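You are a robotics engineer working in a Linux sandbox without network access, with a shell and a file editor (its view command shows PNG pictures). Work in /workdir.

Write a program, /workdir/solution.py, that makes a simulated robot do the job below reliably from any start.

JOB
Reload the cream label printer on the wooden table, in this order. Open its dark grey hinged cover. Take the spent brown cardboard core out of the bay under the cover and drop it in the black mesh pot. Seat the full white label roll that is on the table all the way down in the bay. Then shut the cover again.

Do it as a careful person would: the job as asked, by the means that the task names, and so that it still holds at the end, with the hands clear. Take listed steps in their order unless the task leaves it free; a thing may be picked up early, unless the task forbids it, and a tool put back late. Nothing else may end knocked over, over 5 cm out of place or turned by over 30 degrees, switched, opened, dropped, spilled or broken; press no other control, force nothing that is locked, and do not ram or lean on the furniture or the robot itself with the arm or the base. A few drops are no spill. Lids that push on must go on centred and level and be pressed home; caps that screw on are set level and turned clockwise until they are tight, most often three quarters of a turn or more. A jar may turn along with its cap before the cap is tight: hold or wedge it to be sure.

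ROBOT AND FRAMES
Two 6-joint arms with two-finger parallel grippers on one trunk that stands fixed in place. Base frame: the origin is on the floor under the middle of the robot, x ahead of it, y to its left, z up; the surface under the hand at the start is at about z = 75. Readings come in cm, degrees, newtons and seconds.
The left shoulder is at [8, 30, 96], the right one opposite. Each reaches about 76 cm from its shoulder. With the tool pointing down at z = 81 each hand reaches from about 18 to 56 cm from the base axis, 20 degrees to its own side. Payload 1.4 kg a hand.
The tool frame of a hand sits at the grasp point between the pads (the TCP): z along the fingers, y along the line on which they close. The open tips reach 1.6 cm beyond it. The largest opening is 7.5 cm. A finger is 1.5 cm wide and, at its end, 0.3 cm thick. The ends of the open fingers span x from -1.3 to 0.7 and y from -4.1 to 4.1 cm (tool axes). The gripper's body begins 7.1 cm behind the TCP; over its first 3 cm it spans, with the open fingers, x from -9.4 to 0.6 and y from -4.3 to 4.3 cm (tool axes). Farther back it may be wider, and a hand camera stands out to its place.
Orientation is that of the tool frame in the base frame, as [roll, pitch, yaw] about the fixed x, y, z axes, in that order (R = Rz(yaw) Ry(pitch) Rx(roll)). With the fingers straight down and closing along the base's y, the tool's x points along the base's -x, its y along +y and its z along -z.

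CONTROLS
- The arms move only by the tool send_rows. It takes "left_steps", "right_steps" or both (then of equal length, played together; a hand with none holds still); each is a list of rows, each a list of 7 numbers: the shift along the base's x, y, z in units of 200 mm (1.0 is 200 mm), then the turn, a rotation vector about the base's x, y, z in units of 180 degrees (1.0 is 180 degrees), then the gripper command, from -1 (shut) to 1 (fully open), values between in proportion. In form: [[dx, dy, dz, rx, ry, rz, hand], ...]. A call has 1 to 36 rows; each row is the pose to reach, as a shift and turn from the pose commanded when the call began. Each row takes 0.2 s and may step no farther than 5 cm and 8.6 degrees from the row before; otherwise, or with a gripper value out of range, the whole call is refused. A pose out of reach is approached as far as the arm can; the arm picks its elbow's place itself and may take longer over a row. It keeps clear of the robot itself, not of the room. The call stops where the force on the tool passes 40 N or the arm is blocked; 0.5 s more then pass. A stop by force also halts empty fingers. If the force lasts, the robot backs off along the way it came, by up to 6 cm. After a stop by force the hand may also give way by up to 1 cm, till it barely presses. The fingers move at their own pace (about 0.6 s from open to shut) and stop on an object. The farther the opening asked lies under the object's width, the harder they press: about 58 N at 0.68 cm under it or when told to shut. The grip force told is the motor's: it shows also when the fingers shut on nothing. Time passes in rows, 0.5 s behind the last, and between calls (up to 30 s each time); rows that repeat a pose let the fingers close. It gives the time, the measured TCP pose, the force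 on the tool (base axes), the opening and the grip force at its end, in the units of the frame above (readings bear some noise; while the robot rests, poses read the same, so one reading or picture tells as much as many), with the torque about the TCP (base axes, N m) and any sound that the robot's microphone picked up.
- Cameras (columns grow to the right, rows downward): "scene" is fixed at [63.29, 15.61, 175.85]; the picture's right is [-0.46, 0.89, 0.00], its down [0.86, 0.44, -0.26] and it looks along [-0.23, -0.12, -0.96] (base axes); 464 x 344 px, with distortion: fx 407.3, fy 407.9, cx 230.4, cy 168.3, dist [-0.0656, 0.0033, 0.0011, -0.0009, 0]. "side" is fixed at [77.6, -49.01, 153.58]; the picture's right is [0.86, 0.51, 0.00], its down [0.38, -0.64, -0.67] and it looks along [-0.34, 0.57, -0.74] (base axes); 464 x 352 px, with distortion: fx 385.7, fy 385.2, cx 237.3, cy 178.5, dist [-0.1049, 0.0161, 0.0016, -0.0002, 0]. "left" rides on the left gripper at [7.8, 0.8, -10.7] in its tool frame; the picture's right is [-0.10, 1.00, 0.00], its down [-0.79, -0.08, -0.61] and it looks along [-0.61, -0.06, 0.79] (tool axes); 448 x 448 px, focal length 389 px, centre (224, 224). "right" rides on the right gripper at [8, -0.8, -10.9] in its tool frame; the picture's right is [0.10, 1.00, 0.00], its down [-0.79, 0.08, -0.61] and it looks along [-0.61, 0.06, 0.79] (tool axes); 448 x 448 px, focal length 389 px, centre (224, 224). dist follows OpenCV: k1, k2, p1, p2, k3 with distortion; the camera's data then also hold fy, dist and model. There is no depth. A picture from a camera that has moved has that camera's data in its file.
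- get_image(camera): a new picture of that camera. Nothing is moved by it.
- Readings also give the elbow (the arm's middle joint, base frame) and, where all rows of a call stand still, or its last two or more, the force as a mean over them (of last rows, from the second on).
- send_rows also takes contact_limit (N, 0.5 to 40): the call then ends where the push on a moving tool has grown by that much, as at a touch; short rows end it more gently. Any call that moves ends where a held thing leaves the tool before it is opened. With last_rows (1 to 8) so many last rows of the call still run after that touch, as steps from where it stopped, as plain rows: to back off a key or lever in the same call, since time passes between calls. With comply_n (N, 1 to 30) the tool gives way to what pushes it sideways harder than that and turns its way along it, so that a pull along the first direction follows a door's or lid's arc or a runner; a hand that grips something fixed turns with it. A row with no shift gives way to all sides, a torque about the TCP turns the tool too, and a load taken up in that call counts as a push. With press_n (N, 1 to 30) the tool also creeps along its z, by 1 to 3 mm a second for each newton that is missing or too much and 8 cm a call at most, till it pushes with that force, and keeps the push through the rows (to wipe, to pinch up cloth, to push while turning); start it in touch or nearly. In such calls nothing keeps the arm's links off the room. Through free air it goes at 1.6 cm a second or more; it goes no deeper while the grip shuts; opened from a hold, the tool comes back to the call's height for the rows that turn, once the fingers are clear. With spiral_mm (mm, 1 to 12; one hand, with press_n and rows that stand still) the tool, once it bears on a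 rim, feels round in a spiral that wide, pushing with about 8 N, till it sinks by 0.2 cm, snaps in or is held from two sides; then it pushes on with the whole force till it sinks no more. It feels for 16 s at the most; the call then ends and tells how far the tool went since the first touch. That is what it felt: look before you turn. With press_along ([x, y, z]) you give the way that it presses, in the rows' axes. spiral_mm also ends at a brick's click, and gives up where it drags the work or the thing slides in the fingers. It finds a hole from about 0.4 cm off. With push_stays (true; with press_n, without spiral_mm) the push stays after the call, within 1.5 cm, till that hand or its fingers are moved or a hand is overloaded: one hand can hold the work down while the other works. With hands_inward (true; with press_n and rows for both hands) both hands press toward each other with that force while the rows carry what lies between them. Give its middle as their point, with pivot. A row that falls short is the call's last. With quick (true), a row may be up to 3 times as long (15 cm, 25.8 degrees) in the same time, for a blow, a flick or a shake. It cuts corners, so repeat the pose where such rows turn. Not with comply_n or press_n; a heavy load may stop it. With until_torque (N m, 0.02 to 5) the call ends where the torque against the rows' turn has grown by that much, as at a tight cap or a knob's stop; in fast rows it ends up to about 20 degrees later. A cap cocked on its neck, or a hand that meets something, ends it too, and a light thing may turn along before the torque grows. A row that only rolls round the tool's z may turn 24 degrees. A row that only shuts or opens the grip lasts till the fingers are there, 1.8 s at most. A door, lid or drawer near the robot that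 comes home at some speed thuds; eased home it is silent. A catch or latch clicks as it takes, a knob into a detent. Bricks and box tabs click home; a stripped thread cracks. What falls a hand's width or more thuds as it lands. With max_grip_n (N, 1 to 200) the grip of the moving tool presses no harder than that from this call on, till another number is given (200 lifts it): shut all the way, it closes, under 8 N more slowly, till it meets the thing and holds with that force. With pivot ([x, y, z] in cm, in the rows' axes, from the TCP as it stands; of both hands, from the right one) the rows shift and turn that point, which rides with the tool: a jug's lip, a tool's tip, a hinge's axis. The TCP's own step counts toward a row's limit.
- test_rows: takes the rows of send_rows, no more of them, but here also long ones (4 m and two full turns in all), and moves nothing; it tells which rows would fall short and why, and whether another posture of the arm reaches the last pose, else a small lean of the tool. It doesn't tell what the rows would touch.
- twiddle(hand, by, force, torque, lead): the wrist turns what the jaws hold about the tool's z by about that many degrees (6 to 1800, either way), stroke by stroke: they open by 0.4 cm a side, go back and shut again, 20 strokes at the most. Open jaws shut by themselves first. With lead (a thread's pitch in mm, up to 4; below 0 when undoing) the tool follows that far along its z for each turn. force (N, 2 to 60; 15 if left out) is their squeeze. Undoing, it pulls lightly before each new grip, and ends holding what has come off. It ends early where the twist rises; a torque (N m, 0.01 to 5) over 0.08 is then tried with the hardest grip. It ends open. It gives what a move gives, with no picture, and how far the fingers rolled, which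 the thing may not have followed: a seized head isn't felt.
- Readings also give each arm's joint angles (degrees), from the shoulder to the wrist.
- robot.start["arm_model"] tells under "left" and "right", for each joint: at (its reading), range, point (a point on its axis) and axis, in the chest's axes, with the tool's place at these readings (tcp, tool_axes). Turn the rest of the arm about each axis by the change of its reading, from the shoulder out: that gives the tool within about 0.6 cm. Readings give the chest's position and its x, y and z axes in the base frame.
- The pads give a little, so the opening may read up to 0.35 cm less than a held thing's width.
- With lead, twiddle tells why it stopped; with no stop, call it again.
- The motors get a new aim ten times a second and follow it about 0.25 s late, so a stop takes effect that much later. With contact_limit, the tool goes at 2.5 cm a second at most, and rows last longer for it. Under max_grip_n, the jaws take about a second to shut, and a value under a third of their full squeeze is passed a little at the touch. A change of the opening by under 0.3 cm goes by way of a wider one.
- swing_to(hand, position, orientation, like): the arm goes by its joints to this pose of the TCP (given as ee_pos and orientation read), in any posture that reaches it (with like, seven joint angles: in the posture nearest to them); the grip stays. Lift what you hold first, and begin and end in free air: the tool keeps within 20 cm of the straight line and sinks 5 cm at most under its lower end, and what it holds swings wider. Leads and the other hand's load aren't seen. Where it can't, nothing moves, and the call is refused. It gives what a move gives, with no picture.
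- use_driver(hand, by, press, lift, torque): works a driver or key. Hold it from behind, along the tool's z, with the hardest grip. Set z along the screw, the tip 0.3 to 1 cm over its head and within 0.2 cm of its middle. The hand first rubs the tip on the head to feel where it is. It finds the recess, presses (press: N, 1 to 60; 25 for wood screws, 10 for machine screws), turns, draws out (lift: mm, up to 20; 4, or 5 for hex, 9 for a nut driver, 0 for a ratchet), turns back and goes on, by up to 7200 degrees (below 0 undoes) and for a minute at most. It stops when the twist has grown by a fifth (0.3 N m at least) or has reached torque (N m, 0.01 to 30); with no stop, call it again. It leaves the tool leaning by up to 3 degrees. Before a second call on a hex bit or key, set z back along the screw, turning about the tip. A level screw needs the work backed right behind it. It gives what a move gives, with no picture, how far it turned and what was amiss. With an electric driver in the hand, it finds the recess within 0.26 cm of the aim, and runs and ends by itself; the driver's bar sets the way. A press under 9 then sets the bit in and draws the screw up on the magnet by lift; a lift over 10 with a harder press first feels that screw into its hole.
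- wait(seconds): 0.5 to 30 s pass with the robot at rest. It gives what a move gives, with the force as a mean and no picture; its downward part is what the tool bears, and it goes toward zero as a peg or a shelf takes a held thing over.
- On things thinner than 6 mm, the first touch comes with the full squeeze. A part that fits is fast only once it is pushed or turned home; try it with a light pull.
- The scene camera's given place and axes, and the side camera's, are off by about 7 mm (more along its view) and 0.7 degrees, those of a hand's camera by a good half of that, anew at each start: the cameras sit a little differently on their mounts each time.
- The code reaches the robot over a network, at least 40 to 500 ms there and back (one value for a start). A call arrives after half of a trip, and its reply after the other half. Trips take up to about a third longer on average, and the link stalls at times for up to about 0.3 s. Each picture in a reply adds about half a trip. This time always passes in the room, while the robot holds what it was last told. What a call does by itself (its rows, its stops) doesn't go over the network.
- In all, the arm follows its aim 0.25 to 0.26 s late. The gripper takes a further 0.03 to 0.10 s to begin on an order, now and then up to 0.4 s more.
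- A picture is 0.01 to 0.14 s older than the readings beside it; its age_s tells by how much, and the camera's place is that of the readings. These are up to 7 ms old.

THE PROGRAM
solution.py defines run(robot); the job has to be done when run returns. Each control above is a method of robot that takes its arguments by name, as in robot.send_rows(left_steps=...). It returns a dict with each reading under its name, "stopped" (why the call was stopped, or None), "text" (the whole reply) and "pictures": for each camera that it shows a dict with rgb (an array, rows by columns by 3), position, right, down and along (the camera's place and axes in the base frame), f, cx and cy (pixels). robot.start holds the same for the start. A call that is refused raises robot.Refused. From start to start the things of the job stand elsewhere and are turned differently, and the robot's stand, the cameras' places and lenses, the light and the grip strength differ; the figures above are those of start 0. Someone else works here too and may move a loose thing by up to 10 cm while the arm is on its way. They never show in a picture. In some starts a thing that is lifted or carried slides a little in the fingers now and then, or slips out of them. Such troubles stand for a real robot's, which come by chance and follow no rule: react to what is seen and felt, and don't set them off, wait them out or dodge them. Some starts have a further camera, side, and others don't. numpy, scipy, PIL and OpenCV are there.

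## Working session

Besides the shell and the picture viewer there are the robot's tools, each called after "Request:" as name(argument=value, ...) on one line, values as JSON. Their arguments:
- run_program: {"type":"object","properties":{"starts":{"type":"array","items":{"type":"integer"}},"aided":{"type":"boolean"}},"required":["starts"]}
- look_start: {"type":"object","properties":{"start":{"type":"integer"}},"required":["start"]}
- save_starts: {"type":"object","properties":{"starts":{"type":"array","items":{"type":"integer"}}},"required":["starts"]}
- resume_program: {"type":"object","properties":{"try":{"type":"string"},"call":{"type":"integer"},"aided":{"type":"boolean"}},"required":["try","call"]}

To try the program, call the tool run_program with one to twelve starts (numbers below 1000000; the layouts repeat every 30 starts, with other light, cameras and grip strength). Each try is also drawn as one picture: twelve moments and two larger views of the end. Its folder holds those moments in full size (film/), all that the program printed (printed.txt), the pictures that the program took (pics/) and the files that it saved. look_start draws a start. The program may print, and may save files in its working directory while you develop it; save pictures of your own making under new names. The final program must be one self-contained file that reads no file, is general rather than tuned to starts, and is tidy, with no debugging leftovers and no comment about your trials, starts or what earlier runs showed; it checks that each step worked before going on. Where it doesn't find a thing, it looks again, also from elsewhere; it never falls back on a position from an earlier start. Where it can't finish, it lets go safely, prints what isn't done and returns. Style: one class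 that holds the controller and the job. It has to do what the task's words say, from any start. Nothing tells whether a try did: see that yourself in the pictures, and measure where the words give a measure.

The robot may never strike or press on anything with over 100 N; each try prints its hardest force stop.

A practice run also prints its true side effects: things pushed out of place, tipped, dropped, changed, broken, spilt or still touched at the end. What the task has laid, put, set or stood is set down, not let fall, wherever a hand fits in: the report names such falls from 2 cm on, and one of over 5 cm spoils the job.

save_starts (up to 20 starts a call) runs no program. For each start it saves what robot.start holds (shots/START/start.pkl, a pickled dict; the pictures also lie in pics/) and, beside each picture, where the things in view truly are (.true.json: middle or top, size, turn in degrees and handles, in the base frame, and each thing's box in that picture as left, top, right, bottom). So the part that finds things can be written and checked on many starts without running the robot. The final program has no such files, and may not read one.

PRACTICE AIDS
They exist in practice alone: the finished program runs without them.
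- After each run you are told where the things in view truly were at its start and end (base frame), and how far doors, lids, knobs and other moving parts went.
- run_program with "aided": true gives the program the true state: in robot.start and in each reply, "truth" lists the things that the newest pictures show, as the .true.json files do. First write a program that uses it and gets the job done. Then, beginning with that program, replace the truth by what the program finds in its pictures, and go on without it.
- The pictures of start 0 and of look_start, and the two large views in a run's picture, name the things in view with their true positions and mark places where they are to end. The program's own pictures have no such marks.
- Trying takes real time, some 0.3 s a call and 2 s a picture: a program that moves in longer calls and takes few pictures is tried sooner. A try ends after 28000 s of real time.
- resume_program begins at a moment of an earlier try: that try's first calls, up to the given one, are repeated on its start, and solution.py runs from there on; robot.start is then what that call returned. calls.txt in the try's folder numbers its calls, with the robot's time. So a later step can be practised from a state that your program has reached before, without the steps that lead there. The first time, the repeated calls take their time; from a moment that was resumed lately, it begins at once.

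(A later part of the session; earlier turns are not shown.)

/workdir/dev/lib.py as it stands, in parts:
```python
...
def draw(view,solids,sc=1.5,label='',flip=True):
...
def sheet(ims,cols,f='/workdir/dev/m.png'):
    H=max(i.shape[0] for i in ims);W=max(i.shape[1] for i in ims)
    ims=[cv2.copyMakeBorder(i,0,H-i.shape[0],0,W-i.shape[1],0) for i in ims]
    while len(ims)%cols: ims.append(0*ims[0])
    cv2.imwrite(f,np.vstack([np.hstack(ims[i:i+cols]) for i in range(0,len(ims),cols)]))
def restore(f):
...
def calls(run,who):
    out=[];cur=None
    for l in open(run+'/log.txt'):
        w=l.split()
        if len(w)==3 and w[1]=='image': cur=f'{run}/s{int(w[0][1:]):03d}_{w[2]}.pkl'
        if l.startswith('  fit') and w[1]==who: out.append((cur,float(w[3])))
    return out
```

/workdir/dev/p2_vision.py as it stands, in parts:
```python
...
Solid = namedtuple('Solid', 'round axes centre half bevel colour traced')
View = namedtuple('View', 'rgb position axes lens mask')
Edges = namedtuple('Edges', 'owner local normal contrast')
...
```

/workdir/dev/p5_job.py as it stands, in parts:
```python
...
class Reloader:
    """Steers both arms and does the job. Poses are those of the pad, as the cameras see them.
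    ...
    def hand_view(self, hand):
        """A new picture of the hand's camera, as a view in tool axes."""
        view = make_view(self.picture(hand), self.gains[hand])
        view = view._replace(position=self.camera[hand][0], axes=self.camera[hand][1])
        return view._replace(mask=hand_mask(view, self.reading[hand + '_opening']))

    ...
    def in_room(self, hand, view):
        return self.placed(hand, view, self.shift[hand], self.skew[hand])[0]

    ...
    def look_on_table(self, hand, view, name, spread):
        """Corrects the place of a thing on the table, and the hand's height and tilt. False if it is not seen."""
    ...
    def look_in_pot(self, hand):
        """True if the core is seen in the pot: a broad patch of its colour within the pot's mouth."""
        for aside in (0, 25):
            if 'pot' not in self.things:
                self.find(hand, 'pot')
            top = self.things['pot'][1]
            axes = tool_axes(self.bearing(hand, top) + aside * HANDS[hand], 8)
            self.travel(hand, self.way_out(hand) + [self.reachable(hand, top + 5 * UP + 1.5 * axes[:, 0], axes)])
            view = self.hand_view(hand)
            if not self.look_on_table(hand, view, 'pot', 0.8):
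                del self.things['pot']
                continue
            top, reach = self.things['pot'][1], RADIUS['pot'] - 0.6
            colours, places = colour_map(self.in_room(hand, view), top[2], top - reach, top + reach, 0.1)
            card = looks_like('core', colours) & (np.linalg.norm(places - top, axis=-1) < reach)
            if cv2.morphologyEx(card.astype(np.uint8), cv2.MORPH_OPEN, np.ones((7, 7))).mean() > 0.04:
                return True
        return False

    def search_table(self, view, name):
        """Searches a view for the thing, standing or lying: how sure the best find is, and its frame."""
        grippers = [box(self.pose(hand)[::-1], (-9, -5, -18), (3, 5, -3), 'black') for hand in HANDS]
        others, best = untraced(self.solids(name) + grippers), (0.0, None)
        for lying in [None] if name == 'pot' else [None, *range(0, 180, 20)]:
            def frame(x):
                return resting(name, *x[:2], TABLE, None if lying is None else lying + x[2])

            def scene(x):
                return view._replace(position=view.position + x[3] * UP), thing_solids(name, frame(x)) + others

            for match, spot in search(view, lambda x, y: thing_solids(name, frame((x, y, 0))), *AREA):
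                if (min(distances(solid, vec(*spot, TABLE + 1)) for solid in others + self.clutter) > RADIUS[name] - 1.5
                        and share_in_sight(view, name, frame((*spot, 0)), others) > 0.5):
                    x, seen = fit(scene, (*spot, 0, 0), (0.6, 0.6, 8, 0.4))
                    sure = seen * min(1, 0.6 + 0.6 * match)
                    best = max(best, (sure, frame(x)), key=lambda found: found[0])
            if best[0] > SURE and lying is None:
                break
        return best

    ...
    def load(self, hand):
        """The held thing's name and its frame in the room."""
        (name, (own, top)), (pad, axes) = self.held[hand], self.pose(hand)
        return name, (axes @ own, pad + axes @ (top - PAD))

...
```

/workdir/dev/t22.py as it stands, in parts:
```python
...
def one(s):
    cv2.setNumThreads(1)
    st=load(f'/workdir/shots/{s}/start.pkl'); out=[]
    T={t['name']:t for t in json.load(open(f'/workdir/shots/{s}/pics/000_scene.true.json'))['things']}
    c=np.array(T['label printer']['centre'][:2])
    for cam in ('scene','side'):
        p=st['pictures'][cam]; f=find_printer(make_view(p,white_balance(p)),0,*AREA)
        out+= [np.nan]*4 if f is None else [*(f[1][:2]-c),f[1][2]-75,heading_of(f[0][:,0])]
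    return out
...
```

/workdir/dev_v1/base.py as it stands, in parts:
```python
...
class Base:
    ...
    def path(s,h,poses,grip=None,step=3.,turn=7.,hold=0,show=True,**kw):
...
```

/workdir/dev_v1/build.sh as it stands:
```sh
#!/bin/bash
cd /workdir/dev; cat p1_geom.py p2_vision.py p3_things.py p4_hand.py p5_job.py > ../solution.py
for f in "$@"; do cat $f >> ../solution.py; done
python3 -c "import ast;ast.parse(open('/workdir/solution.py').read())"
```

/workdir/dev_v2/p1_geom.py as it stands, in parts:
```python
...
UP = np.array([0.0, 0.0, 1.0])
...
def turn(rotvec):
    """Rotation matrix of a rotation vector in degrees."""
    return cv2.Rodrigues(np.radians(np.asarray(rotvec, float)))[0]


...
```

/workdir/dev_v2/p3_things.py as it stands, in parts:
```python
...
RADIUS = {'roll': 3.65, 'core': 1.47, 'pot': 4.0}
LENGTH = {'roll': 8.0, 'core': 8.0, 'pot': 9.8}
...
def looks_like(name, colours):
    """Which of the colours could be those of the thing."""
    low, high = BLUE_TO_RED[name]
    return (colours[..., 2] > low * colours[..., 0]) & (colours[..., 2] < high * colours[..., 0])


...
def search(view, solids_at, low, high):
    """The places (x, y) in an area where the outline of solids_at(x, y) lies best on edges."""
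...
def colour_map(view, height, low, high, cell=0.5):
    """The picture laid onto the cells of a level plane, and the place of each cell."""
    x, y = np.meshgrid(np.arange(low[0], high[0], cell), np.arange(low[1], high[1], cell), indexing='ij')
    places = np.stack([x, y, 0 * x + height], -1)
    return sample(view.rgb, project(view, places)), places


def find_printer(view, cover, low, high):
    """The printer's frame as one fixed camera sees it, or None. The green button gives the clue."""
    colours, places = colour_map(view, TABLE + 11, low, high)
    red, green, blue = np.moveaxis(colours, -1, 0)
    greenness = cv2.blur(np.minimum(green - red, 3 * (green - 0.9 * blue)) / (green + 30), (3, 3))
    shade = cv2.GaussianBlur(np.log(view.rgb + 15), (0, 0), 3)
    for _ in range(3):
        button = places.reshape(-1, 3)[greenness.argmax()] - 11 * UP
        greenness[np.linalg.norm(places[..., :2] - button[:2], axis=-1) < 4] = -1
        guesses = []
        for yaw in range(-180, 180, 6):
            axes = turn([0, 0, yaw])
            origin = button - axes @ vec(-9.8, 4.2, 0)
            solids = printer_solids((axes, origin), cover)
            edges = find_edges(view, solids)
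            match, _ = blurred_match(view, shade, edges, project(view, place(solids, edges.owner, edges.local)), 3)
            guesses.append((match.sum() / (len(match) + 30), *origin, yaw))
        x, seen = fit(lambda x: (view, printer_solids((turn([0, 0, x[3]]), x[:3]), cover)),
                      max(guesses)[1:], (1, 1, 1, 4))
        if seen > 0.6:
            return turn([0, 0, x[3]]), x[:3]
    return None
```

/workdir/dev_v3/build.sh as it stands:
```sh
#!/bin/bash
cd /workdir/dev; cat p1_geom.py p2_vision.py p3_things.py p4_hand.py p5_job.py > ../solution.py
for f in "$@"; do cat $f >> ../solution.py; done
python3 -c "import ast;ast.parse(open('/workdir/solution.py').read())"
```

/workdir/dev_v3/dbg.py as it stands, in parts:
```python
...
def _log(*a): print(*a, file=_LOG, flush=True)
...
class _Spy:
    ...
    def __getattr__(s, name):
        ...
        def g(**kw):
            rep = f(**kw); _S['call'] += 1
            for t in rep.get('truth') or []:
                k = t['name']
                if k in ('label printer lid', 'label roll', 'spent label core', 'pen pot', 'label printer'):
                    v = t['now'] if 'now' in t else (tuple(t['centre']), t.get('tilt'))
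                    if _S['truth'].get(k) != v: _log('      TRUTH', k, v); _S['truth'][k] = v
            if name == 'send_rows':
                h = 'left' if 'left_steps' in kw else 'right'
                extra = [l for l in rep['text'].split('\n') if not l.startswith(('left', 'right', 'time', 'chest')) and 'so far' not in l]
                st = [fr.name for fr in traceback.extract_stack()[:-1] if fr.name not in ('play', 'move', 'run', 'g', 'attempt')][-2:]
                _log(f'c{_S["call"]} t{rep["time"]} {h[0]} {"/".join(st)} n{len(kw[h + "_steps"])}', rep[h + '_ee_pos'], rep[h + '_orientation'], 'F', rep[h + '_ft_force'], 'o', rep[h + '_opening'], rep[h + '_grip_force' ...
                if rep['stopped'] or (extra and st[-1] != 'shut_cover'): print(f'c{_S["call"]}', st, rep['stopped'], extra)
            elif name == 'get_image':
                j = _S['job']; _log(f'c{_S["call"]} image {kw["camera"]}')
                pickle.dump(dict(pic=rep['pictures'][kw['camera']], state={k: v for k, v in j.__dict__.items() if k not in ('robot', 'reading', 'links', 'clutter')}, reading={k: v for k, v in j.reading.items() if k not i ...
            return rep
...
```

```bash
cd /workdir/dev; cat > mkfault.py <<'EOF'
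import pickle,sys
plan={}
for a in sys.argv[1:]:
    s,f=a.split('=')
    st=pickle.load(open(f'/workdir/shots/{s}/start.pkl','rb'))
    plan[tuple(round(float(x),1) for x in st['pictures']['scene']['position'])]=f.split('+')
open('fault.py','w').write('''

# ======== development fault injection (not part of the final program)
_PLAN = %r
_F = []
def _pop(prefix):
    for f in _F:
        if f.startswith(prefix):
            _F.remove(f); _log('FAULT', f); print('FAULT', f, 'at call', _S['call']); return [float(v) for v in f.split(':')[1].split(',')] if ':' in f else [0]
def _stack(): return [fr.name for fr in traceback.extract_stack()]
_find = Reloader.find
def _find2(self, hand, name):
    _find(self, hand, name)
    d = _pop('moved_' + name)
    if d: self.things[name] = self.things[name][0], self.things[name][1] + (*d, 0)
Reloader.find = _find2
_lot = Reloader.look_on_table
def _lot2(self, hand, view, name, spread):
    r = _lot(self, hand, view, name, spread)
    d = r and _pop('late_' + name)
    if d: self.things[name] = self.things[name][0], self.things[name][1] + (*d, 0)
    return r
Reloader.look_on_table = _lot2
def _wrap(step):
    f = getattr(Reloader, step)
    def g(self, hand):
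        d = _pop('printer_' + step)
        if d: self.printer = turn([0, 0, d[2]]) @ self.printer[0], self.printer[1] + (*d[:2], 0)
        return f(self, hand)
    setattr(Reloader, step, g)
for _s in ('open_cover', 'remove_core', 'load_roll', 'shut_cover'): _wrap(_s)
_play = Reloader.play
def _play2(self, hand, poses, **o):
    if hand in self.held and len(poses) > 3:
        st = _stack()
        for where in ('lift', 'drop_core', 'seat_roll'):
            key = f'slip_{self.held[hand][0]}_{where}'
            hit = [f for f in _F if f.startswith(key)]
            if where in st and hit:
                v = [float(x) for x in hit[0].split(':')[1].split(',')]
                if len(v) > 1 and v[1] > 0:
                    _F[_F.index(hit[0])] = f'{key}:{v[0]},{v[1] - 1}'; break
                _pop(key); k = max(1, int(len(poses) * v[0])); held = self.held.pop(hand)
                _play(self, hand, poses[:k], **o)
                self.opening[hand] = min(7.5, 2 * RADIUS[held[0]] + 0.8); _play(self, hand, [poses[k - 1]] * 4)
                self.opening[hand] = 0; self.held[hand] = held
                return _play(self, hand, poses[k - 1:] + poses[-1:] * 3, **o)
    return _play(self, hand, poses, **o)
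Reloader.play = _play2
_run = run
def run(robot):
    _F.extend(_PLAN.get(tuple(round(float(x), 1) for x in robot.start['pictures']['scene']['position']), []))
    if _pop('noside'): del robot.start['pictures']['side']
    _run(robot)
''' % plan)
EOF
python3 mkfault.py 120=moved_roll:-6,5+moved_pot:5,-6+noside 122=late_roll:2,-2.5+late_pot:-3,2+printer_open_cover:-4,5,15 123=slip_core_lift:0.35+slip_roll_lift:0.3 126=slip_core_drop_core:0.7+slip_roll_lift:0.9 133=slip_core_lift:0.8+slip_roll_seat_roll:0.5,2 134=moved_roll:2,2.5+moved_pot:-2.5,2+printer_load_roll:3,-3,-10 && ./build.sh dbg.py fault.py
```

```text
(no output)
```

Request:
run_program(starts=[120,122,123,126,133,134])

```text
start 120: the program ran to its end; ended at 279 s after 146 calls; force stops 0; side effects: none; picture: runs/020_start120/film.png
truly, at the start (base frame, cm): label printer lid middle [53.1, 3.0, 85.9], turned to -0.0 degrees (shut 0.0, open 105.0); pen pot middle [41.7, -26.8, 79.9], turned 41.0 degrees; label roll middle [58.2, 28.6, 79.0], turned -86.0 degrees; packing tape roll middle [49.9, 41.1, 81.0], turned -89.0 degrees; print button middle [43.4, 7.2, 85.6], slid to -0.0 (shut 0.0, open 0.3); printer power switch middle [43.4, -1.4, 85.6], turned to 12.0 degrees (shut -12.0, open 12.0); label printer middle [45.2, 3.0, 80.2], turned -90.0 degrees; label printer cord middle [68.3, -9.9, 78.5]; flat adapter box lid middle [83.7, 31.6, 79.8], turned to -0.0 degrees (shut 0.0, open 170.0)
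truly, at the end (base frame, cm): label printer lid middle [53.1, 3.0, 85.9], turned to -0.0 degrees (shut 0.0, open 105.0); spent label core middle [42.3, -26.8, 79.4], turned -125.0 degrees; pen pot middle [41.7, -26.8, 79.9], turned 41.0 degrees; label roll middle [53.2, 3.0, 81.0], turned -172.0 degrees; packing tape roll middle [49.9, 41.1, 81.0], turned -89.0 degrees; full spare tape roll middle [31.0, 90.0, 98.4], turned -90.0 degrees
truly, parts that move: label printer lid turns from 0 (shut) to 105 (open) degrees: -0 at the start, -0 to 101.5 on the way, -0 at the end; print button slides from 0 (shut) to 3 (open) mm: -0 at the start, -0 to -0 on the way, -0 at the end; printer power switch turns from -12 (shut) to 12 (open) degrees: 12 at the start, 12 to 12 on the way, 12 at the end; flat adapter box lid turns from 0 (shut) to 170 (open) degrees: -0 at the start, -0 to -0 on the way, -0 at the end; gashed adapter box lid turns from 0 (shut) to 170 (open) degrees: -0 at the start, -0 to -0 on the way, -0 at the end; small flat box lid turns from 0 (shut) to 170 (open) degrees: -0 at the start, -0 to -0 on the way, -0 at the end; long box lid turns from 0 (shut) to 170 (open) degrees: -0 at the start, -0 to -0 on the way, -0 at the end
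FAULT noside at call 0
FAULT moved_pot:5,-6 at call 35
c53 trouble: the pot is no longer where it was
FAULT moved_roll:-6,5 at call 81
c84 trouble: the roll is no longer where it was
c141 ['shut_cover', '_play2'] None ['heard: click']
The core is in the pot, the roll is seated and the cover is shut.

start 122: the program ran to its end; ended at 185 s after 86 calls; force stops 0; side effects: none; picture: runs/020_start122/film.png
truly, at the start (base frame, cm): label printer lid middle [53.1, 3.0, 85.9], turned to -0.0 degrees (shut 0.0, open 105.0); pen pot middle [44.3, -11.7, 79.9], turned 15.0 degrees; label roll middle [57.4, 24.1, 79.0], turned 8.0 degrees; packing tape roll middle [49.9, 41.1, 81.0], turned -89.0 degrees; print button middle [43.4, 7.2, 85.6], slid to -0.0 (shut 0.0, open 0.3); printer power switch middle [43.4, -1.4, 85.6], turned to 12.0 degrees (shut -12.0, open 12.0); label printer middle [45.2, 3.0, 80.2], turned -90.0 degrees; label printer cord middle [68.3, -9.9, 78.5]; flat adapter box lid middle [83.7, 31.6, 79.8], turned to -0.0 degrees (shut 0.0, open 170.0)
truly, at the end (base frame, cm): label printer lid middle [60.6, 3.0, 92.4], turned to 97.3 degrees (shut 0.0, open 105.0); spent label core middle [53.2, 3.0, 81.0], turned -90.0 degrees; pen pot middle [44.3, -11.7, 79.9], turned 15.0 degrees; label roll middle [57.4, 24.1, 79.0], turned 8.0 degrees; printer roll bay top [53.2, 3.0, 77.0], turned -90.0 degrees; packing tape roll middle [49.9, 41.1, 81.0], turned -89.0 degrees; print button middle [43.4, 7.2, 85.6], slid to -0.0 (shut 0.0, open 0.3)
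truly, parts that move: label printer lid turns from 0 (shut) to 105 (open) degrees: -0 at the start, -0 to 97.3 on the way, 97.3 at the end; print button slides from 0 (shut) to 3 (open) mm: -0 at the start, -0 to -0 on the way, -0 at the end; printer power switch turns from -12 (shut) to 12 (open) degrees: 12 at the start, 12 to 12 on the way, 12 at the end; flat adapter box lid turns from 0 (shut) to 170 (open) degrees: -0 at the start, -0 to -0 on the way, -0 at the end; gashed adapter box lid turns from 0 (shut) to 170 (open) degrees: -0 at the start, -0 to -0 on the way, -0 at the end
FAULT printer_open_cover:-4,5,15 at call 5
c38 trouble: the cover is not open
c49 trouble: the left camera does not make out the printer
c60 trouble: the left camera does not make out the printer
c71 trouble: the left camera does not make out the printer
c82 trouble: the left camera does not make out the printer
Stopped: the left camera does not make out the printer. Not done: opening the cover, dropping the core in the pot, seating the roll, shutting the cover.

start 123: the program ran to its end; ended at 300 s after 161 calls; force stops 0; side effects: none; picture: runs/020_start123/film.png
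truly, at the start (base frame, cm): label printer lid middle [53.1, 3.0, 85.9], turned to -0.0 degrees (shut 0.0, open 105.0); pen pot middle [53.3, -22.6, 79.9], turned 20.0 degrees; label roll middle [40.5, 23.1, 79.0], turned -159.0 degrees; packing tape roll middle [49.9, 41.1, 81.0], turned -89.0 degrees; print button middle [43.4, 7.2, 85.6], slid to -0.0 (shut 0.0, open 0.3); printer power switch middle [43.4, -1.4, 85.6], turned to 12.0 degrees (shut -12.0, open 12.0); label printer middle [45.2, 3.0, 80.2], turned -90.0 degrees; label printer cord middle [68.3, -9.9, 78.5]; flat adapter box lid middle [83.7, 31.6, 79.8], turned to -0.0 degrees (shut 0.0, open 170.0)
truly, at the end (base frame, cm): label printer lid middle [53.1, 3.0, 85.9], turned to -0.0 degrees (shut 0.0, open 105.0); spent label core middle [53.8, -22.5, 79.4], turned -123.0 degrees; pen pot middle [53.3, -22.6, 79.9], turned 20.0 degrees; label roll middle [53.2, 3.1, 81.0], turned 153.0 degrees; packing tape roll middle [49.9, 41.1, 81.0], turned -89.0 degrees; free end of the full spare tape roll middle [32.4, 84.0, 98.4], turned to 0.0 degrees (shut -10.0, open 178.0)
truly, parts that move: label printer lid turns from 0 (shut) to 105 (open) degrees: -0 at the start, -0 to 105 on the way, -0 at the end; print button slides from 0 (shut) to 3 (open) mm: -0 at the start, -0 to -0 on the way, -0 at the end; printer power switch turns from -12 (shut) to 12 (open) degrees: 12 at the start, 12 to 12 on the way, 12 at the end; flat adapter box lid turns from 0 (shut) to 170 (open) degrees: -0 at the start, -0 to -0 on the way, -0 at the end; free end of the full spare tape roll turns from -10 (shut) to 178 (open) degrees: 0 at the start, 0 to 0 on the way, 0 at the end; gashed adapter box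 lid turns from 0 (shut) to 170 (open) degrees: -0 at the start, -0 to -0 on the way, -0 at the end; long box lid turns from 0 (shut) to 170 (open) degrees: -0 at the start, -0 to -0 on the way, -0 at the end
FAULT slip_core_lift:0.35 at call 55
FAULT slip_roll_lift:0.3 at call 96
c99 trouble: the roll has slipped out of the fingers
c156 ['shut_cover', '_play2'] None ['heard: click']
The core is in the pot, the roll is seated and the cover is shut.

start 126: the program ran to its end; ended at 279 s after 153 calls; force stops 0; side effects: none; picture: runs/020_start126/film.png
truly, at the start (base frame, cm): label printer lid middle [53.1, 3.0, 85.9], turned to -0.0 degrees (shut 0.0, open 105.0); pen pot middle [43.4, -16.8, 79.9], turned 127.0 degrees; label roll middle [41.2, 25.5, 79.0], turned 158.0 degrees; packing tape roll middle [49.9, 41.1, 81.0], turned -89.0 degrees; print button middle [43.4, 7.2, 85.6], slid to -0.0 (shut 0.0, open 0.3); printer power switch middle [43.4, -1.4, 85.6], turned to 12.0 degrees (shut -12.0, open 12.0); label printer middle [45.2, 3.0, 80.2], turned -90.0 degrees; label printer cord middle [68.3, -9.9, 78.5]; flat adapter box lid middle [83.7, 31.6, 79.8], turned to -0.0 degrees (shut 0.0, open 170.0)
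truly, at the end (base frame, cm): label printer lid middle [53.1, 3.0, 85.9], turned to -0.0 degrees (shut 0.0, open 105.0); spent label core middle [52.6, -11.4, 76.4], turned 118.0 degrees; pen pot middle [43.4, -16.8, 79.9], turned 127.0 degrees; label roll middle [53.4, 2.9, 81.0], turned 95.0 degrees; printer roll bay top [53.2, 3.0, 77.0], turned -90.0 degrees; packing tape roll middle [49.9, 41.1, 81.0], turned -89.0 degrees; free end of the full spare tape roll middle [32.4, 84.0, 98.4], turned to 0.0 degrees (shut -10.0, open 178.0)
truly, parts that move: label printer lid turns from 0 (shut) to 105 (open) degrees: -0 at the start, -0 to 103.4 on the way, -0 at the end; print button slides from 0 (shut) to 3 (open) mm: -0 at the start, -0 to -0 on the way, -0 at the end; printer power switch turns from -12 (shut) to 12 (open) degrees: 12 at the start, 12 to 12 on the way, 12 at the end; flat adapter box lid turns from 0 (shut) to 170 (open) degrees: -0 at the start, -0 to -0 on the way, -0 at the end; free end of the full spare tape roll turns from -10 (shut) to 178 (open) degrees: 0 at the start, 0 to 0 on the way, 0 at the end; gashed adapter box lid turns from 0 (shut) to 170 (open) degrees: -0 at the start, -0 to -0 on the way, -0 at the end; long box lid turns from 0 (shut) to 170 (open) degrees: -0 at the start, -0 to -0 on the way, -0 at the end
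FAULT slip_core_drop_core:0.7 at call 52
c54 ['travel', '_play2'] None ['heard: thud']
c55 trouble: the core has slipped out of the fingers
FAULT slip_roll_lift:0.9 at call 85
c87 ['travel', '_play2'] None ['heard: thud']
c88 trouble: the roll has slipped out of the fingers
c148 ['shut_cover', '_play2'] None ['heard: click']
The core is in the pot, the roll is seated and the cover is shut.

start 133: the program ran to its end; ended at 282 s after 145 calls; force stops 0; side effects: none; picture: runs/020_start133/film.png
truly, at the start (base frame, cm): label printer lid middle [48.1, 8.0, 85.9], turned to -0.0 degrees (shut 0.0, open 105.0); pen pot middle [36.5, -15.1, 79.9], turned 74.0 degrees; label roll middle [39.6, 29.3, 79.0], turned -169.0 degrees; print button middle [38.4, 12.2, 85.6], slid to -0.0 (shut 0.0, open 0.3); packing tape roll middle [44.9, 46.1, 81.0], turned -89.0 degrees; label printer middle [40.2, 8.0, 80.2], turned -90.0 degrees; printer power switch middle [38.4, 3.6, 85.6], turned to 12.0 degrees (shut -12.0, open 12.0); label printer cord middle [63.3, -4.9, 78.5]; gashed adapter box lid middle [78.6, 24.9, 79.8], turned to -0.0 degrees (shut 0.0, open 170.0); flat adapter box lid middle [78.7, 36.6, 79.8], turned to -0.0 degrees (shut 0.0, open 170.0); gashed adapter box middle [78.6, 24.5, 77.4], turned -92.0 degrees; flat adapter box middle [78.7, 36.2, 77.4], turned -92.0 degrees
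truly, at the end (base frame, cm): label printer lid middle [48.1, 8.0, 85.9], turned to -0.0 degrees (shut 0.0, open 105.0); spent label core middle [37.1, -15.0, 79.4], turned -115.0 degrees; pen pot middle [36.5, -15.1, 79.9], turned 74.0 degrees; label roll middle [47.4, 9.1, 81.0], turned 156.0 degrees; packing tape roll middle [44.9, 46.1, 81.0], turned -89.0 degrees; print button middle [38.4, 12.2, 85.6], slid to -0.0 (shut 0.0, open 0.3)
truly, parts that move: label printer lid turns from 0 (shut) to 105 (open) degrees: -0 at the start, -0 to 105 on the way, -0 at the end; print button slides from 0 (shut) to 3 (open) mm: -0 at the start, -0 to -0 on the way, -0 at the end; printer power switch turns from -12 (shut) to 12 (open) degrees: 12 at the start, 12 to 12 on the way, 12 at the end; gashed adapter box lid turns from 0 (shut) to 170 (open) degrees: -0 at the start, -0 to -0 on the way, -0 at the end; flat adapter box lid turns from 0 (shut) to 170 (open) degrees: -0 at the start, -0 to -0 on the way, -0 at the end; free end of the full spare tape roll turns from -10 (shut) to 178 (open) degrees: 0 at the start, 0 to 0 on the way, 0 at the end; long box lid turns from 0 (shut) to 170 (open) degrees: -0 at the start, -0 to -0 on the way, -0 at the end
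FAULT slip_core_lift:0.8 at call 54
c56 ['travel', '_play2'] None ['heard: thud']
c57 trouble: the core has slipped out of the fingers
FAULT slip_roll_seat_roll:0.5,0.0 at call 121
c124 trouble: the roll has slipped out of the fingers
c140 ['shut_cover', '_play2'] None ['heard: click']
The core is in the pot, the roll is seated and the cover is shut.

start 134: the program ran to its end; ended at 221 s after 129 calls; force stops 0; side effects: none; picture: runs/020_start134/film.png
truly, at the start (base frame, cm): label printer lid middle [48.1, -2.0, 85.9], turned to -0.0 degrees (shut 0.0, open 105.0); pen pot middle [47.7, -24.0, 79.9], turned 49.0 degrees; label roll middle [48.8, 18.2, 79.0], turned -152.0 degrees; packing tape roll middle [44.9, 36.1, 81.0], turned -89.0 degrees; free end of the packing tape roll middle [44.8, 42.0, 79.1], turned to 0.0 degrees (shut -10.0, open 178.0); printer power switch middle [38.4, -6.4, 85.6], turned to 12.0 degrees (shut -12.0, open 12.0); print button middle [38.4, 2.2, 85.6], slid to -0.0 (shut 0.0, open 0.3); label printer middle [40.2, -2.0, 80.2], turned -90.0 degrees; label printer cord middle [63.3, -14.9, 78.5]; flat adapter box lid middle [78.7, 26.6, 79.8], turned to -0.0 degrees (shut 0.0, open 170.0); small flat box lid middle [71.3, 53.1, 78.4], turned to -0.0 degrees (shut 0.0, open 170.0); flat adapter box middle [78.7, 26.2, 77.4], turned -92.0 degrees; label printer plug middle [74.7, -9.9, 77.1], turned -86.0 degrees; long box lid middle [79.6, 40.4, 82.9], turned to -0.0 degrees (shut 0.0, open 170.0); gashed adapter box lid middle [78.6, 14.9, 79.8], turned to -0.0 degrees (shut 0.0, open 170.0); long box middle [79.6, 40.7, 78.9], turned -95.0 degrees
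truly, at the end (base frame, cm): label printer lid middle [48.1, -2.0, 85.9], turned to -0.0 degrees (shut 0.0, open 105.0); spent label core middle [48.4, -23.9, 79.4], turned -112.0 degrees; pen pot middle [47.7, -24.0, 79.9], turned 49.0 degrees; label roll middle [48.3, -2.2, 81.0], turned 149.0 degrees; printer roll bay top [48.2, -2.0, 77.0], turned -90.0 degrees; packing tape roll middle [44.9, 36.1, 81.0], turned -89.0 degrees; full spare tape roll middle [26.0, 85.0, 98.4], turned -90.0 degrees
truly, parts that move: label printer lid turns from 0 (shut) to 105 (open) degrees: -0 at the start, -0 to 103.3 on the way, -0 at the end; free end of the packing tape roll turns from -10 (shut) to 178 (open) degrees: 0 at the start, 0 to 0 on the way, 0 at the end; printer power switch turns from -12 (shut) to 12 (open) degrees: 12 at the start, 12 to 12 on the way, 12 at the end; print button slides from 0 (shut) to 3 (open) mm: -0 at the start, -0 to -0 on the way, -0 at the end; flat adapter box lid turns from 0 (shut) to 170 (open) degrees: -0 at the start, -0 to -0 on the way, -0 at the end; small flat box lid turns from 0 (shut) to 170 (open) degrees: -0 at the start, -0 to -0 on the way, -0 at the end; long box lid turns from 0 (shut) to 170 (open) degrees: -0 at the start, -0 to -0 on the way, -0 at the end; gashed adapter box lid turns from 0 (shut) to 170 (open) degrees: -0 at the start, -0 to -0 on the way, -0 at the end
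FAULT moved_pot:-2.5,2 at call 36
FAULT printer_load_roll:3,-3,-10 at call 68
FAULT moved_roll:2,2.5 at call 70
c92 trouble: the printer is no longer where it was
c124 ['shut_cover', '_play2'] None ['heard: click']
The core is in the pot, the roll is seated and the cover is shut.
```

```bash
cd /workdir/dev; grep -v "^c.*settle\|LEFT\|GAP" ../runs/020_start122/log.txt | cut -c1-150 | sed 's/ dx.*//' | grep -v "^c[0-9]* t" | sed -n 1,62p; echo; awk '/TROUBLE the core/{f=1} f' ../runs/020_start126/log.txt | cut -c1-150 | sed 's/ dx.*//' | head -40
```

```text
c3 image scene
c4 image side
  fit001 find_printer seen 1.00 n 181 cov 1.00 x [52.69  2.83 75.69  0.49]
  fit002 find_printer seen 0.96 n 225 cov 0.98 x [53.46  2.86 75.68 -0.  ]
FAULT printer_open_cover:-4,5,15
c7 image left
  fit003 look_at_printer seen 0.97 n 352 cov 0.95 x [-4.13  0.22  0.07  2.15 -0.71 11.24  0.14]
c10 image left
  fit004 look_at_printer seen 0.98 n 203 cov 1.00 x [-4.98  2.89  0.26  2.1  -1.35 10.88 -0.12]
c14 image left
  fit005 look_at_printer seen 0.96 n 182 cov 0.98 x [-4.15  3.52  0.17  1.73 -1.33 10.89  0.01]
c26 image left
  fit006 look_at_printer seen 0.87 n 294 cov 0.72 x [-3.34  1.89  0.2   2.08 -0.38 11.1  33.76]
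c38 image left
  fit007 look_at_printer seen 0.96 n 408 cov 1.00 x [-5.58  1.72  0.39  2.58 -1.93 11.04 96.98]
TROUBLE the cover is not open
c42 image scene
c43 image side
  fit008 find_printer seen 1.00 n 224 cov 1.00 x [53.09  2.83 74.92  0.45]
  fit009 find_printer seen 0.95 n 257 cov 0.95 x [52.96  2.77 74.93 -0.14]
c45 image left
  fit010 look_at_printer seen 0.21 n 419 cov 0.22 x [-4.61  2.28  0.86  5.43 -2.45  9.38 93.93]
  fit011 look_at_printer seen 0.20 n 285 cov 0.17 x [-6.72  2.35  1.8   6.28 -2.65 13.37  2.28]
  fit012 look_at_printer seen 0.21 n 408 cov 0.24 x [ -6.11   1.3    0.15   4.42  -5.46  10.56 100.63]
  fit013 look_at_printer seen 0.20 n 362 cov 0.29 x [-6.73  1.89  1.1   6.93 -4.47 12.89 24.8 ]
  fit014 look_at_printer seen 0.24 n 332 cov 0.30 x [-4.24  1.73  0.65  6.94 -2.39 11.44 27.8 ]
  fit015 look_at_printer seen 0.18 n 360 cov 0.21 x [-5.73  1.17  0.87  5.84 -4.16  9.79 48.09]
  fit016 look_at_printer seen 0.19 n 394 cov 0.16 x [-5.69  1.08  1.67  6.97 -3.12  6.99 56.96]
  fit017 look_at_printer seen 0.60 n 364 cov 0.64 x [ -8.58  -0.32   1.44   4.42 -10.54   0.59  83.5 ]
c47 image left
  fit018 look_at_printer seen 0.20 n 441 cov 0.20 x [-6.31  1.91  0.49  4.81 -4.61  9.69 97.64]
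  fit019 look_at_printer seen 0.19 n 350 cov 0.21 x [-5.85  1.87  1.5   5.57 -1.4  15.17 -0.19]
  fit020 look_at_printer seen 0.20 n 455 cov 0.17 x [ -6.33   2.     0.65   4.78  -4.28   9.91 102.03]
  fit021 look_at_printer seen 0.25 n 381 cov 0.38 x [-6.54  1.58  1.75  6.99 -2.44 13.07 26.27]
  fit022 look_at_printer seen 0.24 n 309 cov 0.48 x [-6.36  1.65  2.43  8.32 -7.11  7.73 31.91]
  fit023 look_at_printer seen 0.18 n 396 cov 0.19 x [-6.77  2.    1.06  5.39 -4.56  9.57 47.49]
  fit024 look_at_printer seen 0.18 n 434 cov 0.15 x [-6.93  1.75  1.03  6.2  -5.02  8.97 56.56]
  fit025 look_at_printer seen 0.21 n 415 cov 0.22 x [-6.09  1.98  0.11  4.08 -5.12  8.64 89.68]
c49 image left
  fit026 look_at_printer seen 0.19 n 439 cov 0.15 x [-5.97  1.56  1.68  4.14 -5.29 10.09 96.47]
  fit027 look_at_printer seen 0.19 n 369 cov 0.20 x [-6.47  1.49  1.57  2.95 -0.74 13.52 -2.05]
  fit028 look_at_printer seen 0.19 n 440 cov 0.14 x [ -5.97   1.66   1.75   4.09  -5.21   9.7  102.6 ]
  fit029 look_at_printer seen 0.23 n 379 cov 0.30 x [-6.87  1.39  1.72  3.47 -1.38 13.09 23.57]
  fit030 look_at_printer seen 0.20 n 344 cov 0.26 x [-7.07  1.48  1.74  3.47 -1.8  12.49 33.23]
  fit031 look_at_printer seen 0.25 n 398 cov 0.37 x [-6.14  2.17  1.71  2.88 -5.29  9.19 39.25]
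  fit032 look_at_printer seen 0.19 n 410 cov 0.19 x [-7.13  1.38  1.74  3.68 -2.03 12.63 55.58]
  fit033 look_at_printer seen 0.21 n 426 cov 0.25 x [-5.77  1.04  1.61  4.56 -4.99 12.5  63.1 ]
TROUBLE the left camera does not make out the printer
c53 image scene
c54 image side
  fit034 find_printer seen 1.00 n 225 cov 1.00 x [53.03  2.81 74.98  0.45]
  fit035 find_printer seen 0.95 n 258 cov 0.95 x [53.    2.77 74.93 -0.11]
c56 image left
  fit036 look_at_printer seen 0.24 n 383 cov 0.20 x [ -5.87   1.63   0.51   6.86  -9.32   8.75 100.26]
  fit037 look_at_printer seen 0.18 n 238 cov 0.17 x [-4.42  1.72  0.36  6.45 -3.72  9.17  3.09]
  fit038 look_at_printer seen 0.20 n 405 cov 0.24 x [ -6.16   1.44   0.22   4.16  -5.28  10.07 101.39]
  fit039 look_at_printer seen 0.22 n 360 cov 0.28 x [-6.19  1.26 -0.27  6.89 -6.81 12.73 22.57]
  fit040 look_at_printer seen 0.23 n 331 cov 0.29 x [-4.2   1.73  0.67  6.95 -2.33 11.52 27.83]
  fit041 look_at_printer seen 0.18 n 406 cov 0.19 x [-6.65  1.15  0.69  5.72 -5.71  9.67 46.98]
  fit042 look_at_printer seen 0.16 n 411 cov 0.13 x [-6.72  1.31  0.78  5.25 -5.58  9.27 56.19]
  fit043 look_at_printer seen 0.59 n 362 cov 0.64 x [ -8.58  -0.36   1.44   4.43 -10.53   0.59  83.3 ]
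c58 image left

TROUBLE the core has slipped out of the fingers
c57 t101.5 r travel/_play2 n6 [34.19, -13.75, 99.95] [-178.3, 33.6, -159.4] F [0.0, -0.7, -1.7] o 0.0 45.0 q4 111.7 lag [0. 0. 0.]
c58 t103.0 r set_opening/_play2 n2 [34.15, -13.84, 100.2] [-178.3, 34.0, -159.5] F [1.8, 0.3, -1.1] o 7.51 0.0 q4 111.7 lag [0. 0. 0.]
c59 t106.2 r travel/_play2 n13 [23.42, -45.87, 100.87] [179.0, 22.4, 136.6] F [0.3, 2.5, -1.5] o 7.51 0.0 q4 113.9 lag [0. 0. 0.]
c60 image scene
c61 image side
  fit021 find_printer seen 1.00 n 239 cov 1.00 x [53.65  3.16 74.46 -0.56]
  fit022 find_printer seen 0.98 n 293 cov 0.99 x [53.27  3.24 74.74 -0.19]
c62 t113.3 r travel/_play2 n22 [47.94, -0.43, 93.86] [-177.4, 27.8, -139.7] F [1.3, -0.4, -0.1] o 7.51 0.1 q4 62.9 lag [0. 0. 0.]
c63 image right
  fit023 look_at_printer seen 0.98 n 349 cov 1.00 x [  0.22  -0.51  -0.29   0.92   2.48  -0.21 104.59]
  fit024 look_in_bay seen 0.17 n 76 cov 0.17 x [-0.68  0.61  0.01 -0.97 -1.72  0.  ]
  fit025 look_in_bay seen 0.41 n 67 cov 0.41 x [-1.54 -0.31 -0.13 14.44 -5.22 -0.  ]
  fit026 look_in_bay seen 0.22 n 67 cov 0.22 x [-1.51 -0.04 -0.11  8.74 -1.81 -0.  ]
  fit027 look_in_bay seen 0.15 n 65 cov 0.15 x [ 0.03 -0.59 -0.04  1.73  1.09 -0.  ]
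  fit028 look_in_bay seen 0.21 n 68 cov 0.21 x [-0.06 -0.47 -0.05 -0.77 -3.79  0.  ]
  fit029 look_in_bay seen 0.23 n 82 cov 0.23 x [ 0.09 -0.84 -0.04  0.36 -5.85  0.  ]
  fit030 look_in_bay seen 0.38 n 87 cov 0.38 x [ -0.59  -0.54   0.09   7.06 -22.54  -0.  ]
c64 t117.7 r travel/_play2 n6 [46.79, 2.56, 95.66] [-178.8, 31.5, -169.3] F [-5.2, -6.9, -2.9] o 7.51 0.0 q4 54.9 lag [0. 0. 0.]
c65 image right
  fit031 look_at_printer seen 0.98 n 295 cov 0.96 x [  0.27  -0.42  -0.41   0.95   2.58   0.03 105.28]
  fit032 look_in_bay seen 0.31 n 41 cov 0.31 x [ -2.79   0.8   -0.09   0.86 -13.63  -0.  ]
  fit033 look_in_bay seen 0.17 n 68 cov 0.17 x [-1.08  0.21 -0.12 -4.97 -4.   -0.  ]
  fit034 look_in_bay seen 0.10 n 65 cov 0.10 x [-0.25 -1.91 -0.04 -0.03 -0.05 -0.  ]
  fit035 look_in_bay seen 0.06 n 67 cov 0.06 x [ 0.36 -0.46  0.01  1.09  0.32 -0.  ]
  fit036 look_in_bay seen 0.33 n 41 cov 0.33 x [-2.87 -0.19 -0.3   2.63 -5.87  0.  ]
  fit037 look_in_bay seen 0.30 n 50 cov 0.30 x [-2.01  0.29 -0.15  1.27 -2.9   0.  ]
  fit038 look_in_bay seen 0.29 n 45 cov 0.29 x [-1.86  1.34 -0.09 -3.46 -5.73 -0.  ]
c66 t123.0 r travel/_play2 n12 [41.95, -16.58, 90.39] [-178.1, 10.0, -160.5] F [4.7, 1.5, 0.2] o 7.51 0.1 q4 88.3 lag [0. 0. 0.]
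c67 image right
  fit039 look_on_table seen 0.94 n 129 cov 0.94 x [ 0.11 -0.43 -0.    0.32  0.94 -0.82]
c68 t127.0 r travel/_play2 n15 [23.36, -46.34, 100.57] [-179.7, 22.2, 137.0] F [1.5, -1.9, 0.2] o 7.51 0.1 q4 114.1 lag [0. 0. 0.]
c69 t128.4 l travel/_play2 n4 [23.7, 45.85, 101.07] [-176.6, 20.2, -138.9] F [-0.6, 0.1, -0.8] o 7.51 0.1 q4 111.2 lag [0. 0. 0.]
c70 image scene
  fit040 search_table seen 0.93 n 62 cov 0.92 x [41.74 25.73  0.   -0.08]
c71 t131.4 l set_opening/_play2 n2 [23.7, 45.86, 101.07] [-176.6, 20.2, -138.9] F [-1.3, -0.5, -1.6] o 7.51 0.0 q4 111.2 lag [0. 0. 0.]
c72 t134.8 l travel/_play2 n14 [36.68, 25.55, 89.84] [-177.0, 42.9, 172.4] F [-0.7, -0.8, 2.3] o 7.51 0.1 q4 144.7 lag [0. 0. 0.]
c73 image left
  fit041 look_on_table seen 0.95 n 145 cov 0.98 x [-0.29  0.14  0.   -0.19 -2.32  0.65]
c74 t137.4 l settle/_play2 n7 [37.25, 25.63, 85.82] [-179.7, 42.7, 170.3] F [-2.0, 0.6, 2.0] o 7.51 0.0 q4 149.3 lag [0. 0. 0.]
```

```bash
cd /workdir/dev; cat > t25.py <<'EOF'
exec(open('lib.py').read())
ims=[]
for f in ['../runs/020_start126/s067_right.pkl','../runs/019_start210216/'+os.path.basename([a for a,b in calls('../runs/019_start210216','look_on_table') if 'right' in a][4])]:
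    j,cam,d=restore(f); view=j.hand_view(cam); j.look_on_table(cam,view,'pot',.8)
    top, reach = j.things['pot'][1], RADIUS['pot'] - 0.6
    colours, places = colour_map(j.in_room(cam, view), top[2], top - reach, top + reach, 0.1)
    card = looks_like('core', colours) & (np.linalg.norm(places - top, axis=-1) < reach)
    m=cv2.morphologyEx(card.astype(np.uint8), cv2.MORPH_OPEN, np.ones((7, 7))); print(m.mean(),np.median(colours[m>0],0))
    ims+=[draw(j.in_room(cam,view),[],1.0),cv2.resize(np.clip(255*(colours/255)**.7,0,255).astype(np.uint8)[::-1,::-1,::-1],(448,448)),cv2.resize(np.dstack([m[::-1,::-1]*255]*3),(448,448))]
ims[2]=cv2.resize(cv2.imread('../runs/020_start126/film.png')[-450:,:640],(448,315))
sheet(ims,3)
EOF
python3 t25.py
```

```text
0.15765570934256054 [45.18 37.91 29.64]
0.19788062283737023 [56.94 43.99 30.83]
```

View /workdir/dev/m.png

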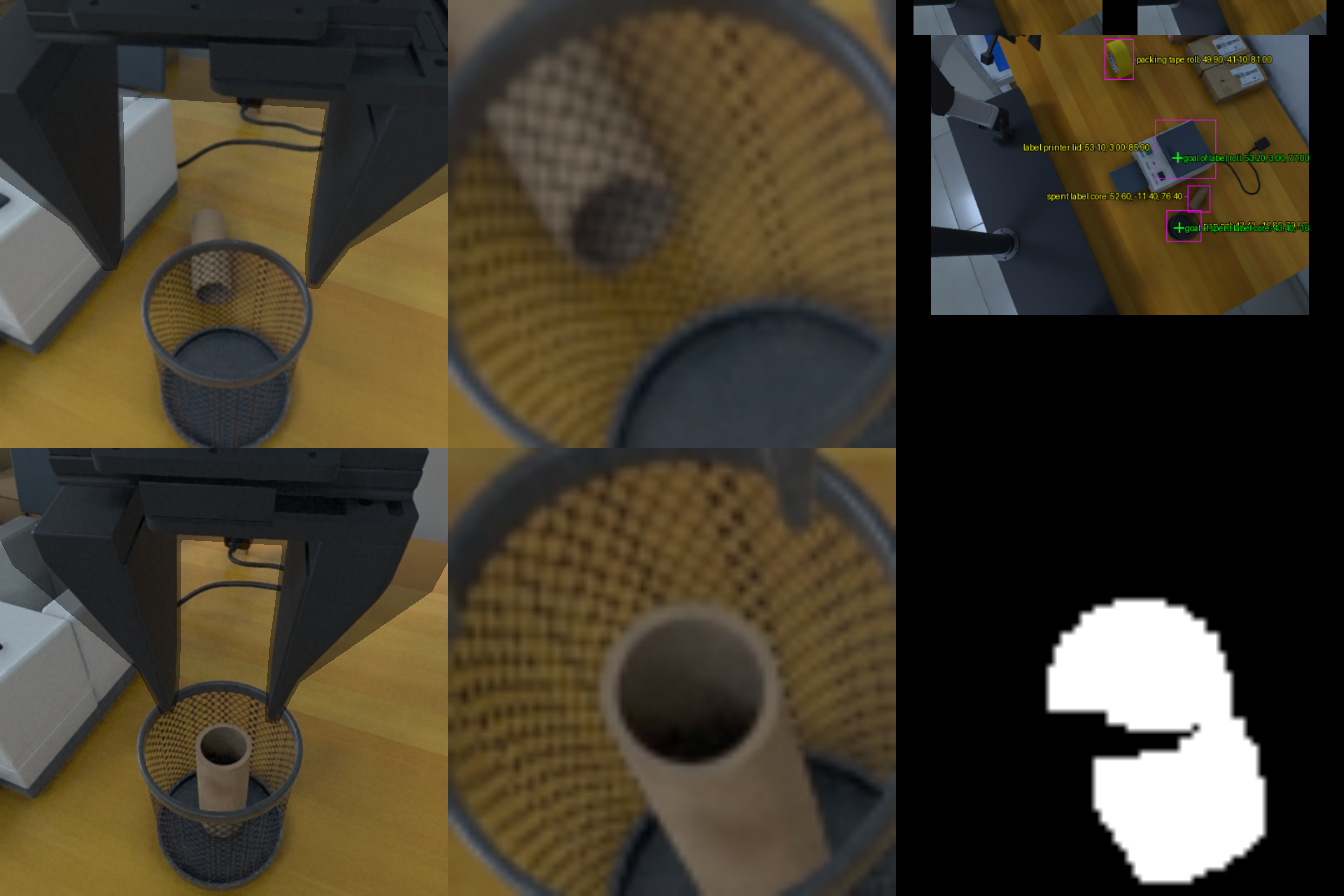

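```bash
cd /workdir/dev; python3 - <<'EOF'
s=open('p3_things.py').read()
s=s.replace('''def find_printer(view, cover, low, high):''','''def card_share(view, centre, radius):
    """The share of a level disc that broad patches of the core's colour cover in the view."""
    colours, places = colour_map(view, centre[2], centre - radius, centre + radius, 0.1)
    card = looks_like('core', colours) & (np.linalg.norm(places - centre, axis=-1) < radius)
    return cv2.morphologyEx(card.astype(np.uint8), cv2.MORPH_OPEN, np.ones((7, 7))).mean()


def find_printer(view, cover, low, high):''')
open('p3_things.py','w').write(s)
s=open('p5_job.py').read()
old=s[s.index("            top, reach = self.things['pot'][1], RADIUS['pot'] - 0.6"):s.index("    def search_table(")]
new='''            view, top = self.in_room(hand, view), self.things['pot'][1]
            if all(card_share(view, top - depth * UP, RADIUS['pot'] - 0.6) > 0.04 for depth in (0, LENGTH['pot'])):
                return True
        return False

'''
s=s.replace(old,new)
s=s.replace('''"""True if the core is seen in the pot: a broad patch of its colour within the pot's mouth."""''','''"""True if the core shows both in the pot's mouth and on its floor, so not just through the mesh."""''')
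open('p5_job.py','w').write(s)
EOF
cat > t26.py <<'EOF'
exec(open('lib.py').read())
from multiprocessing import Pool
def one(f):
    cv2.setNumThreads(1)
    j,cam,d=restore(f); view=j.hand_view(cam); j.look_on_table(cam,view,'pot',.8); v=j.in_room(cam,view); top=j.things['pot'][1]
    return f[8:].split('/')[0],[round(card_share(v,top-dp*UP,3.4),2) for dp in (0,9.8)]
if __name__=='__main__':
    F=[[a for a,b in calls(run,'look_on_table') if 'right' in a][-1] for run in sorted(glob.glob('../runs/01[3489]_*'))+['../runs/020_start126']]
    R=Pool(2).map(one,F); print(' '.join(f'{a[9:]}:{b[0]}/{b[1]}' for a,b in R))
    a=[]
    import re
    for run in glob.glob('../runs/01[489]_*'):
        for l in open(run+'/log.txt'):
            if 'look_at_printer' in l and float(l.split()[3])>.8:
                x=np.array(re.search(r'x \[(.*?)\]',l).group(1).split(),float); a.append((np.linalg.norm(x[:3]),np.linalg.norm(x[3:6]),'018' in run or '014' in run))
    a=np.array(a); print(np.percentile(a[a[:,2]==0],[50,90,99,100],axis=0)[:,:2].T,np.percentile(a,[50,90,99,100],axis=0)[:,:2].T)
EOF
python3 t26.py
```

```text
1219:0.18/0.26 123442:0.16/0.25 318:0.18/0.26 4520:0.17/0.25 555023:0.18/0.15 77781:0.18/0.26 123442:0.17/0.2 1978:0.21/0.22 3055:0.2/0.22 48027:0.18/0.21 555023:0.15/0.21 60024:0.2/0.23 710006:0.19/0.24 9010:0.2/0.24 102:0.21/0.21 103:0.2/0.21 107:0.27/0.25 128:0.2/0.22 130:0.21/0.22 131:0.22/0.23 135:0.18/0.24 136:0.23/0.21 142:0.19/0.19 149:0.19/0.25 151:0.18/0.17 4520:0.2/0.2 11312:0.19/0.23 165335:0.19/0.27 210216:0.2/0.23 27153:0.19/0.22 273397:0.16/0.26 360039:0.22/0.21 36094:0.2/0.23 466664:0.2/0.21 606078:0.17/0.26 6330:0.2/0.23 780049:0.21/0.2 933351:0.19/0.23 126:0.16/0.0
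[[0.86 1.36 1.73 1.8 ]
 [2.91 5.46 6.5  6.55]] [[1.02 1.79 2.34 2.52]
 [2.95 5.71 7.31 9.19]]
```

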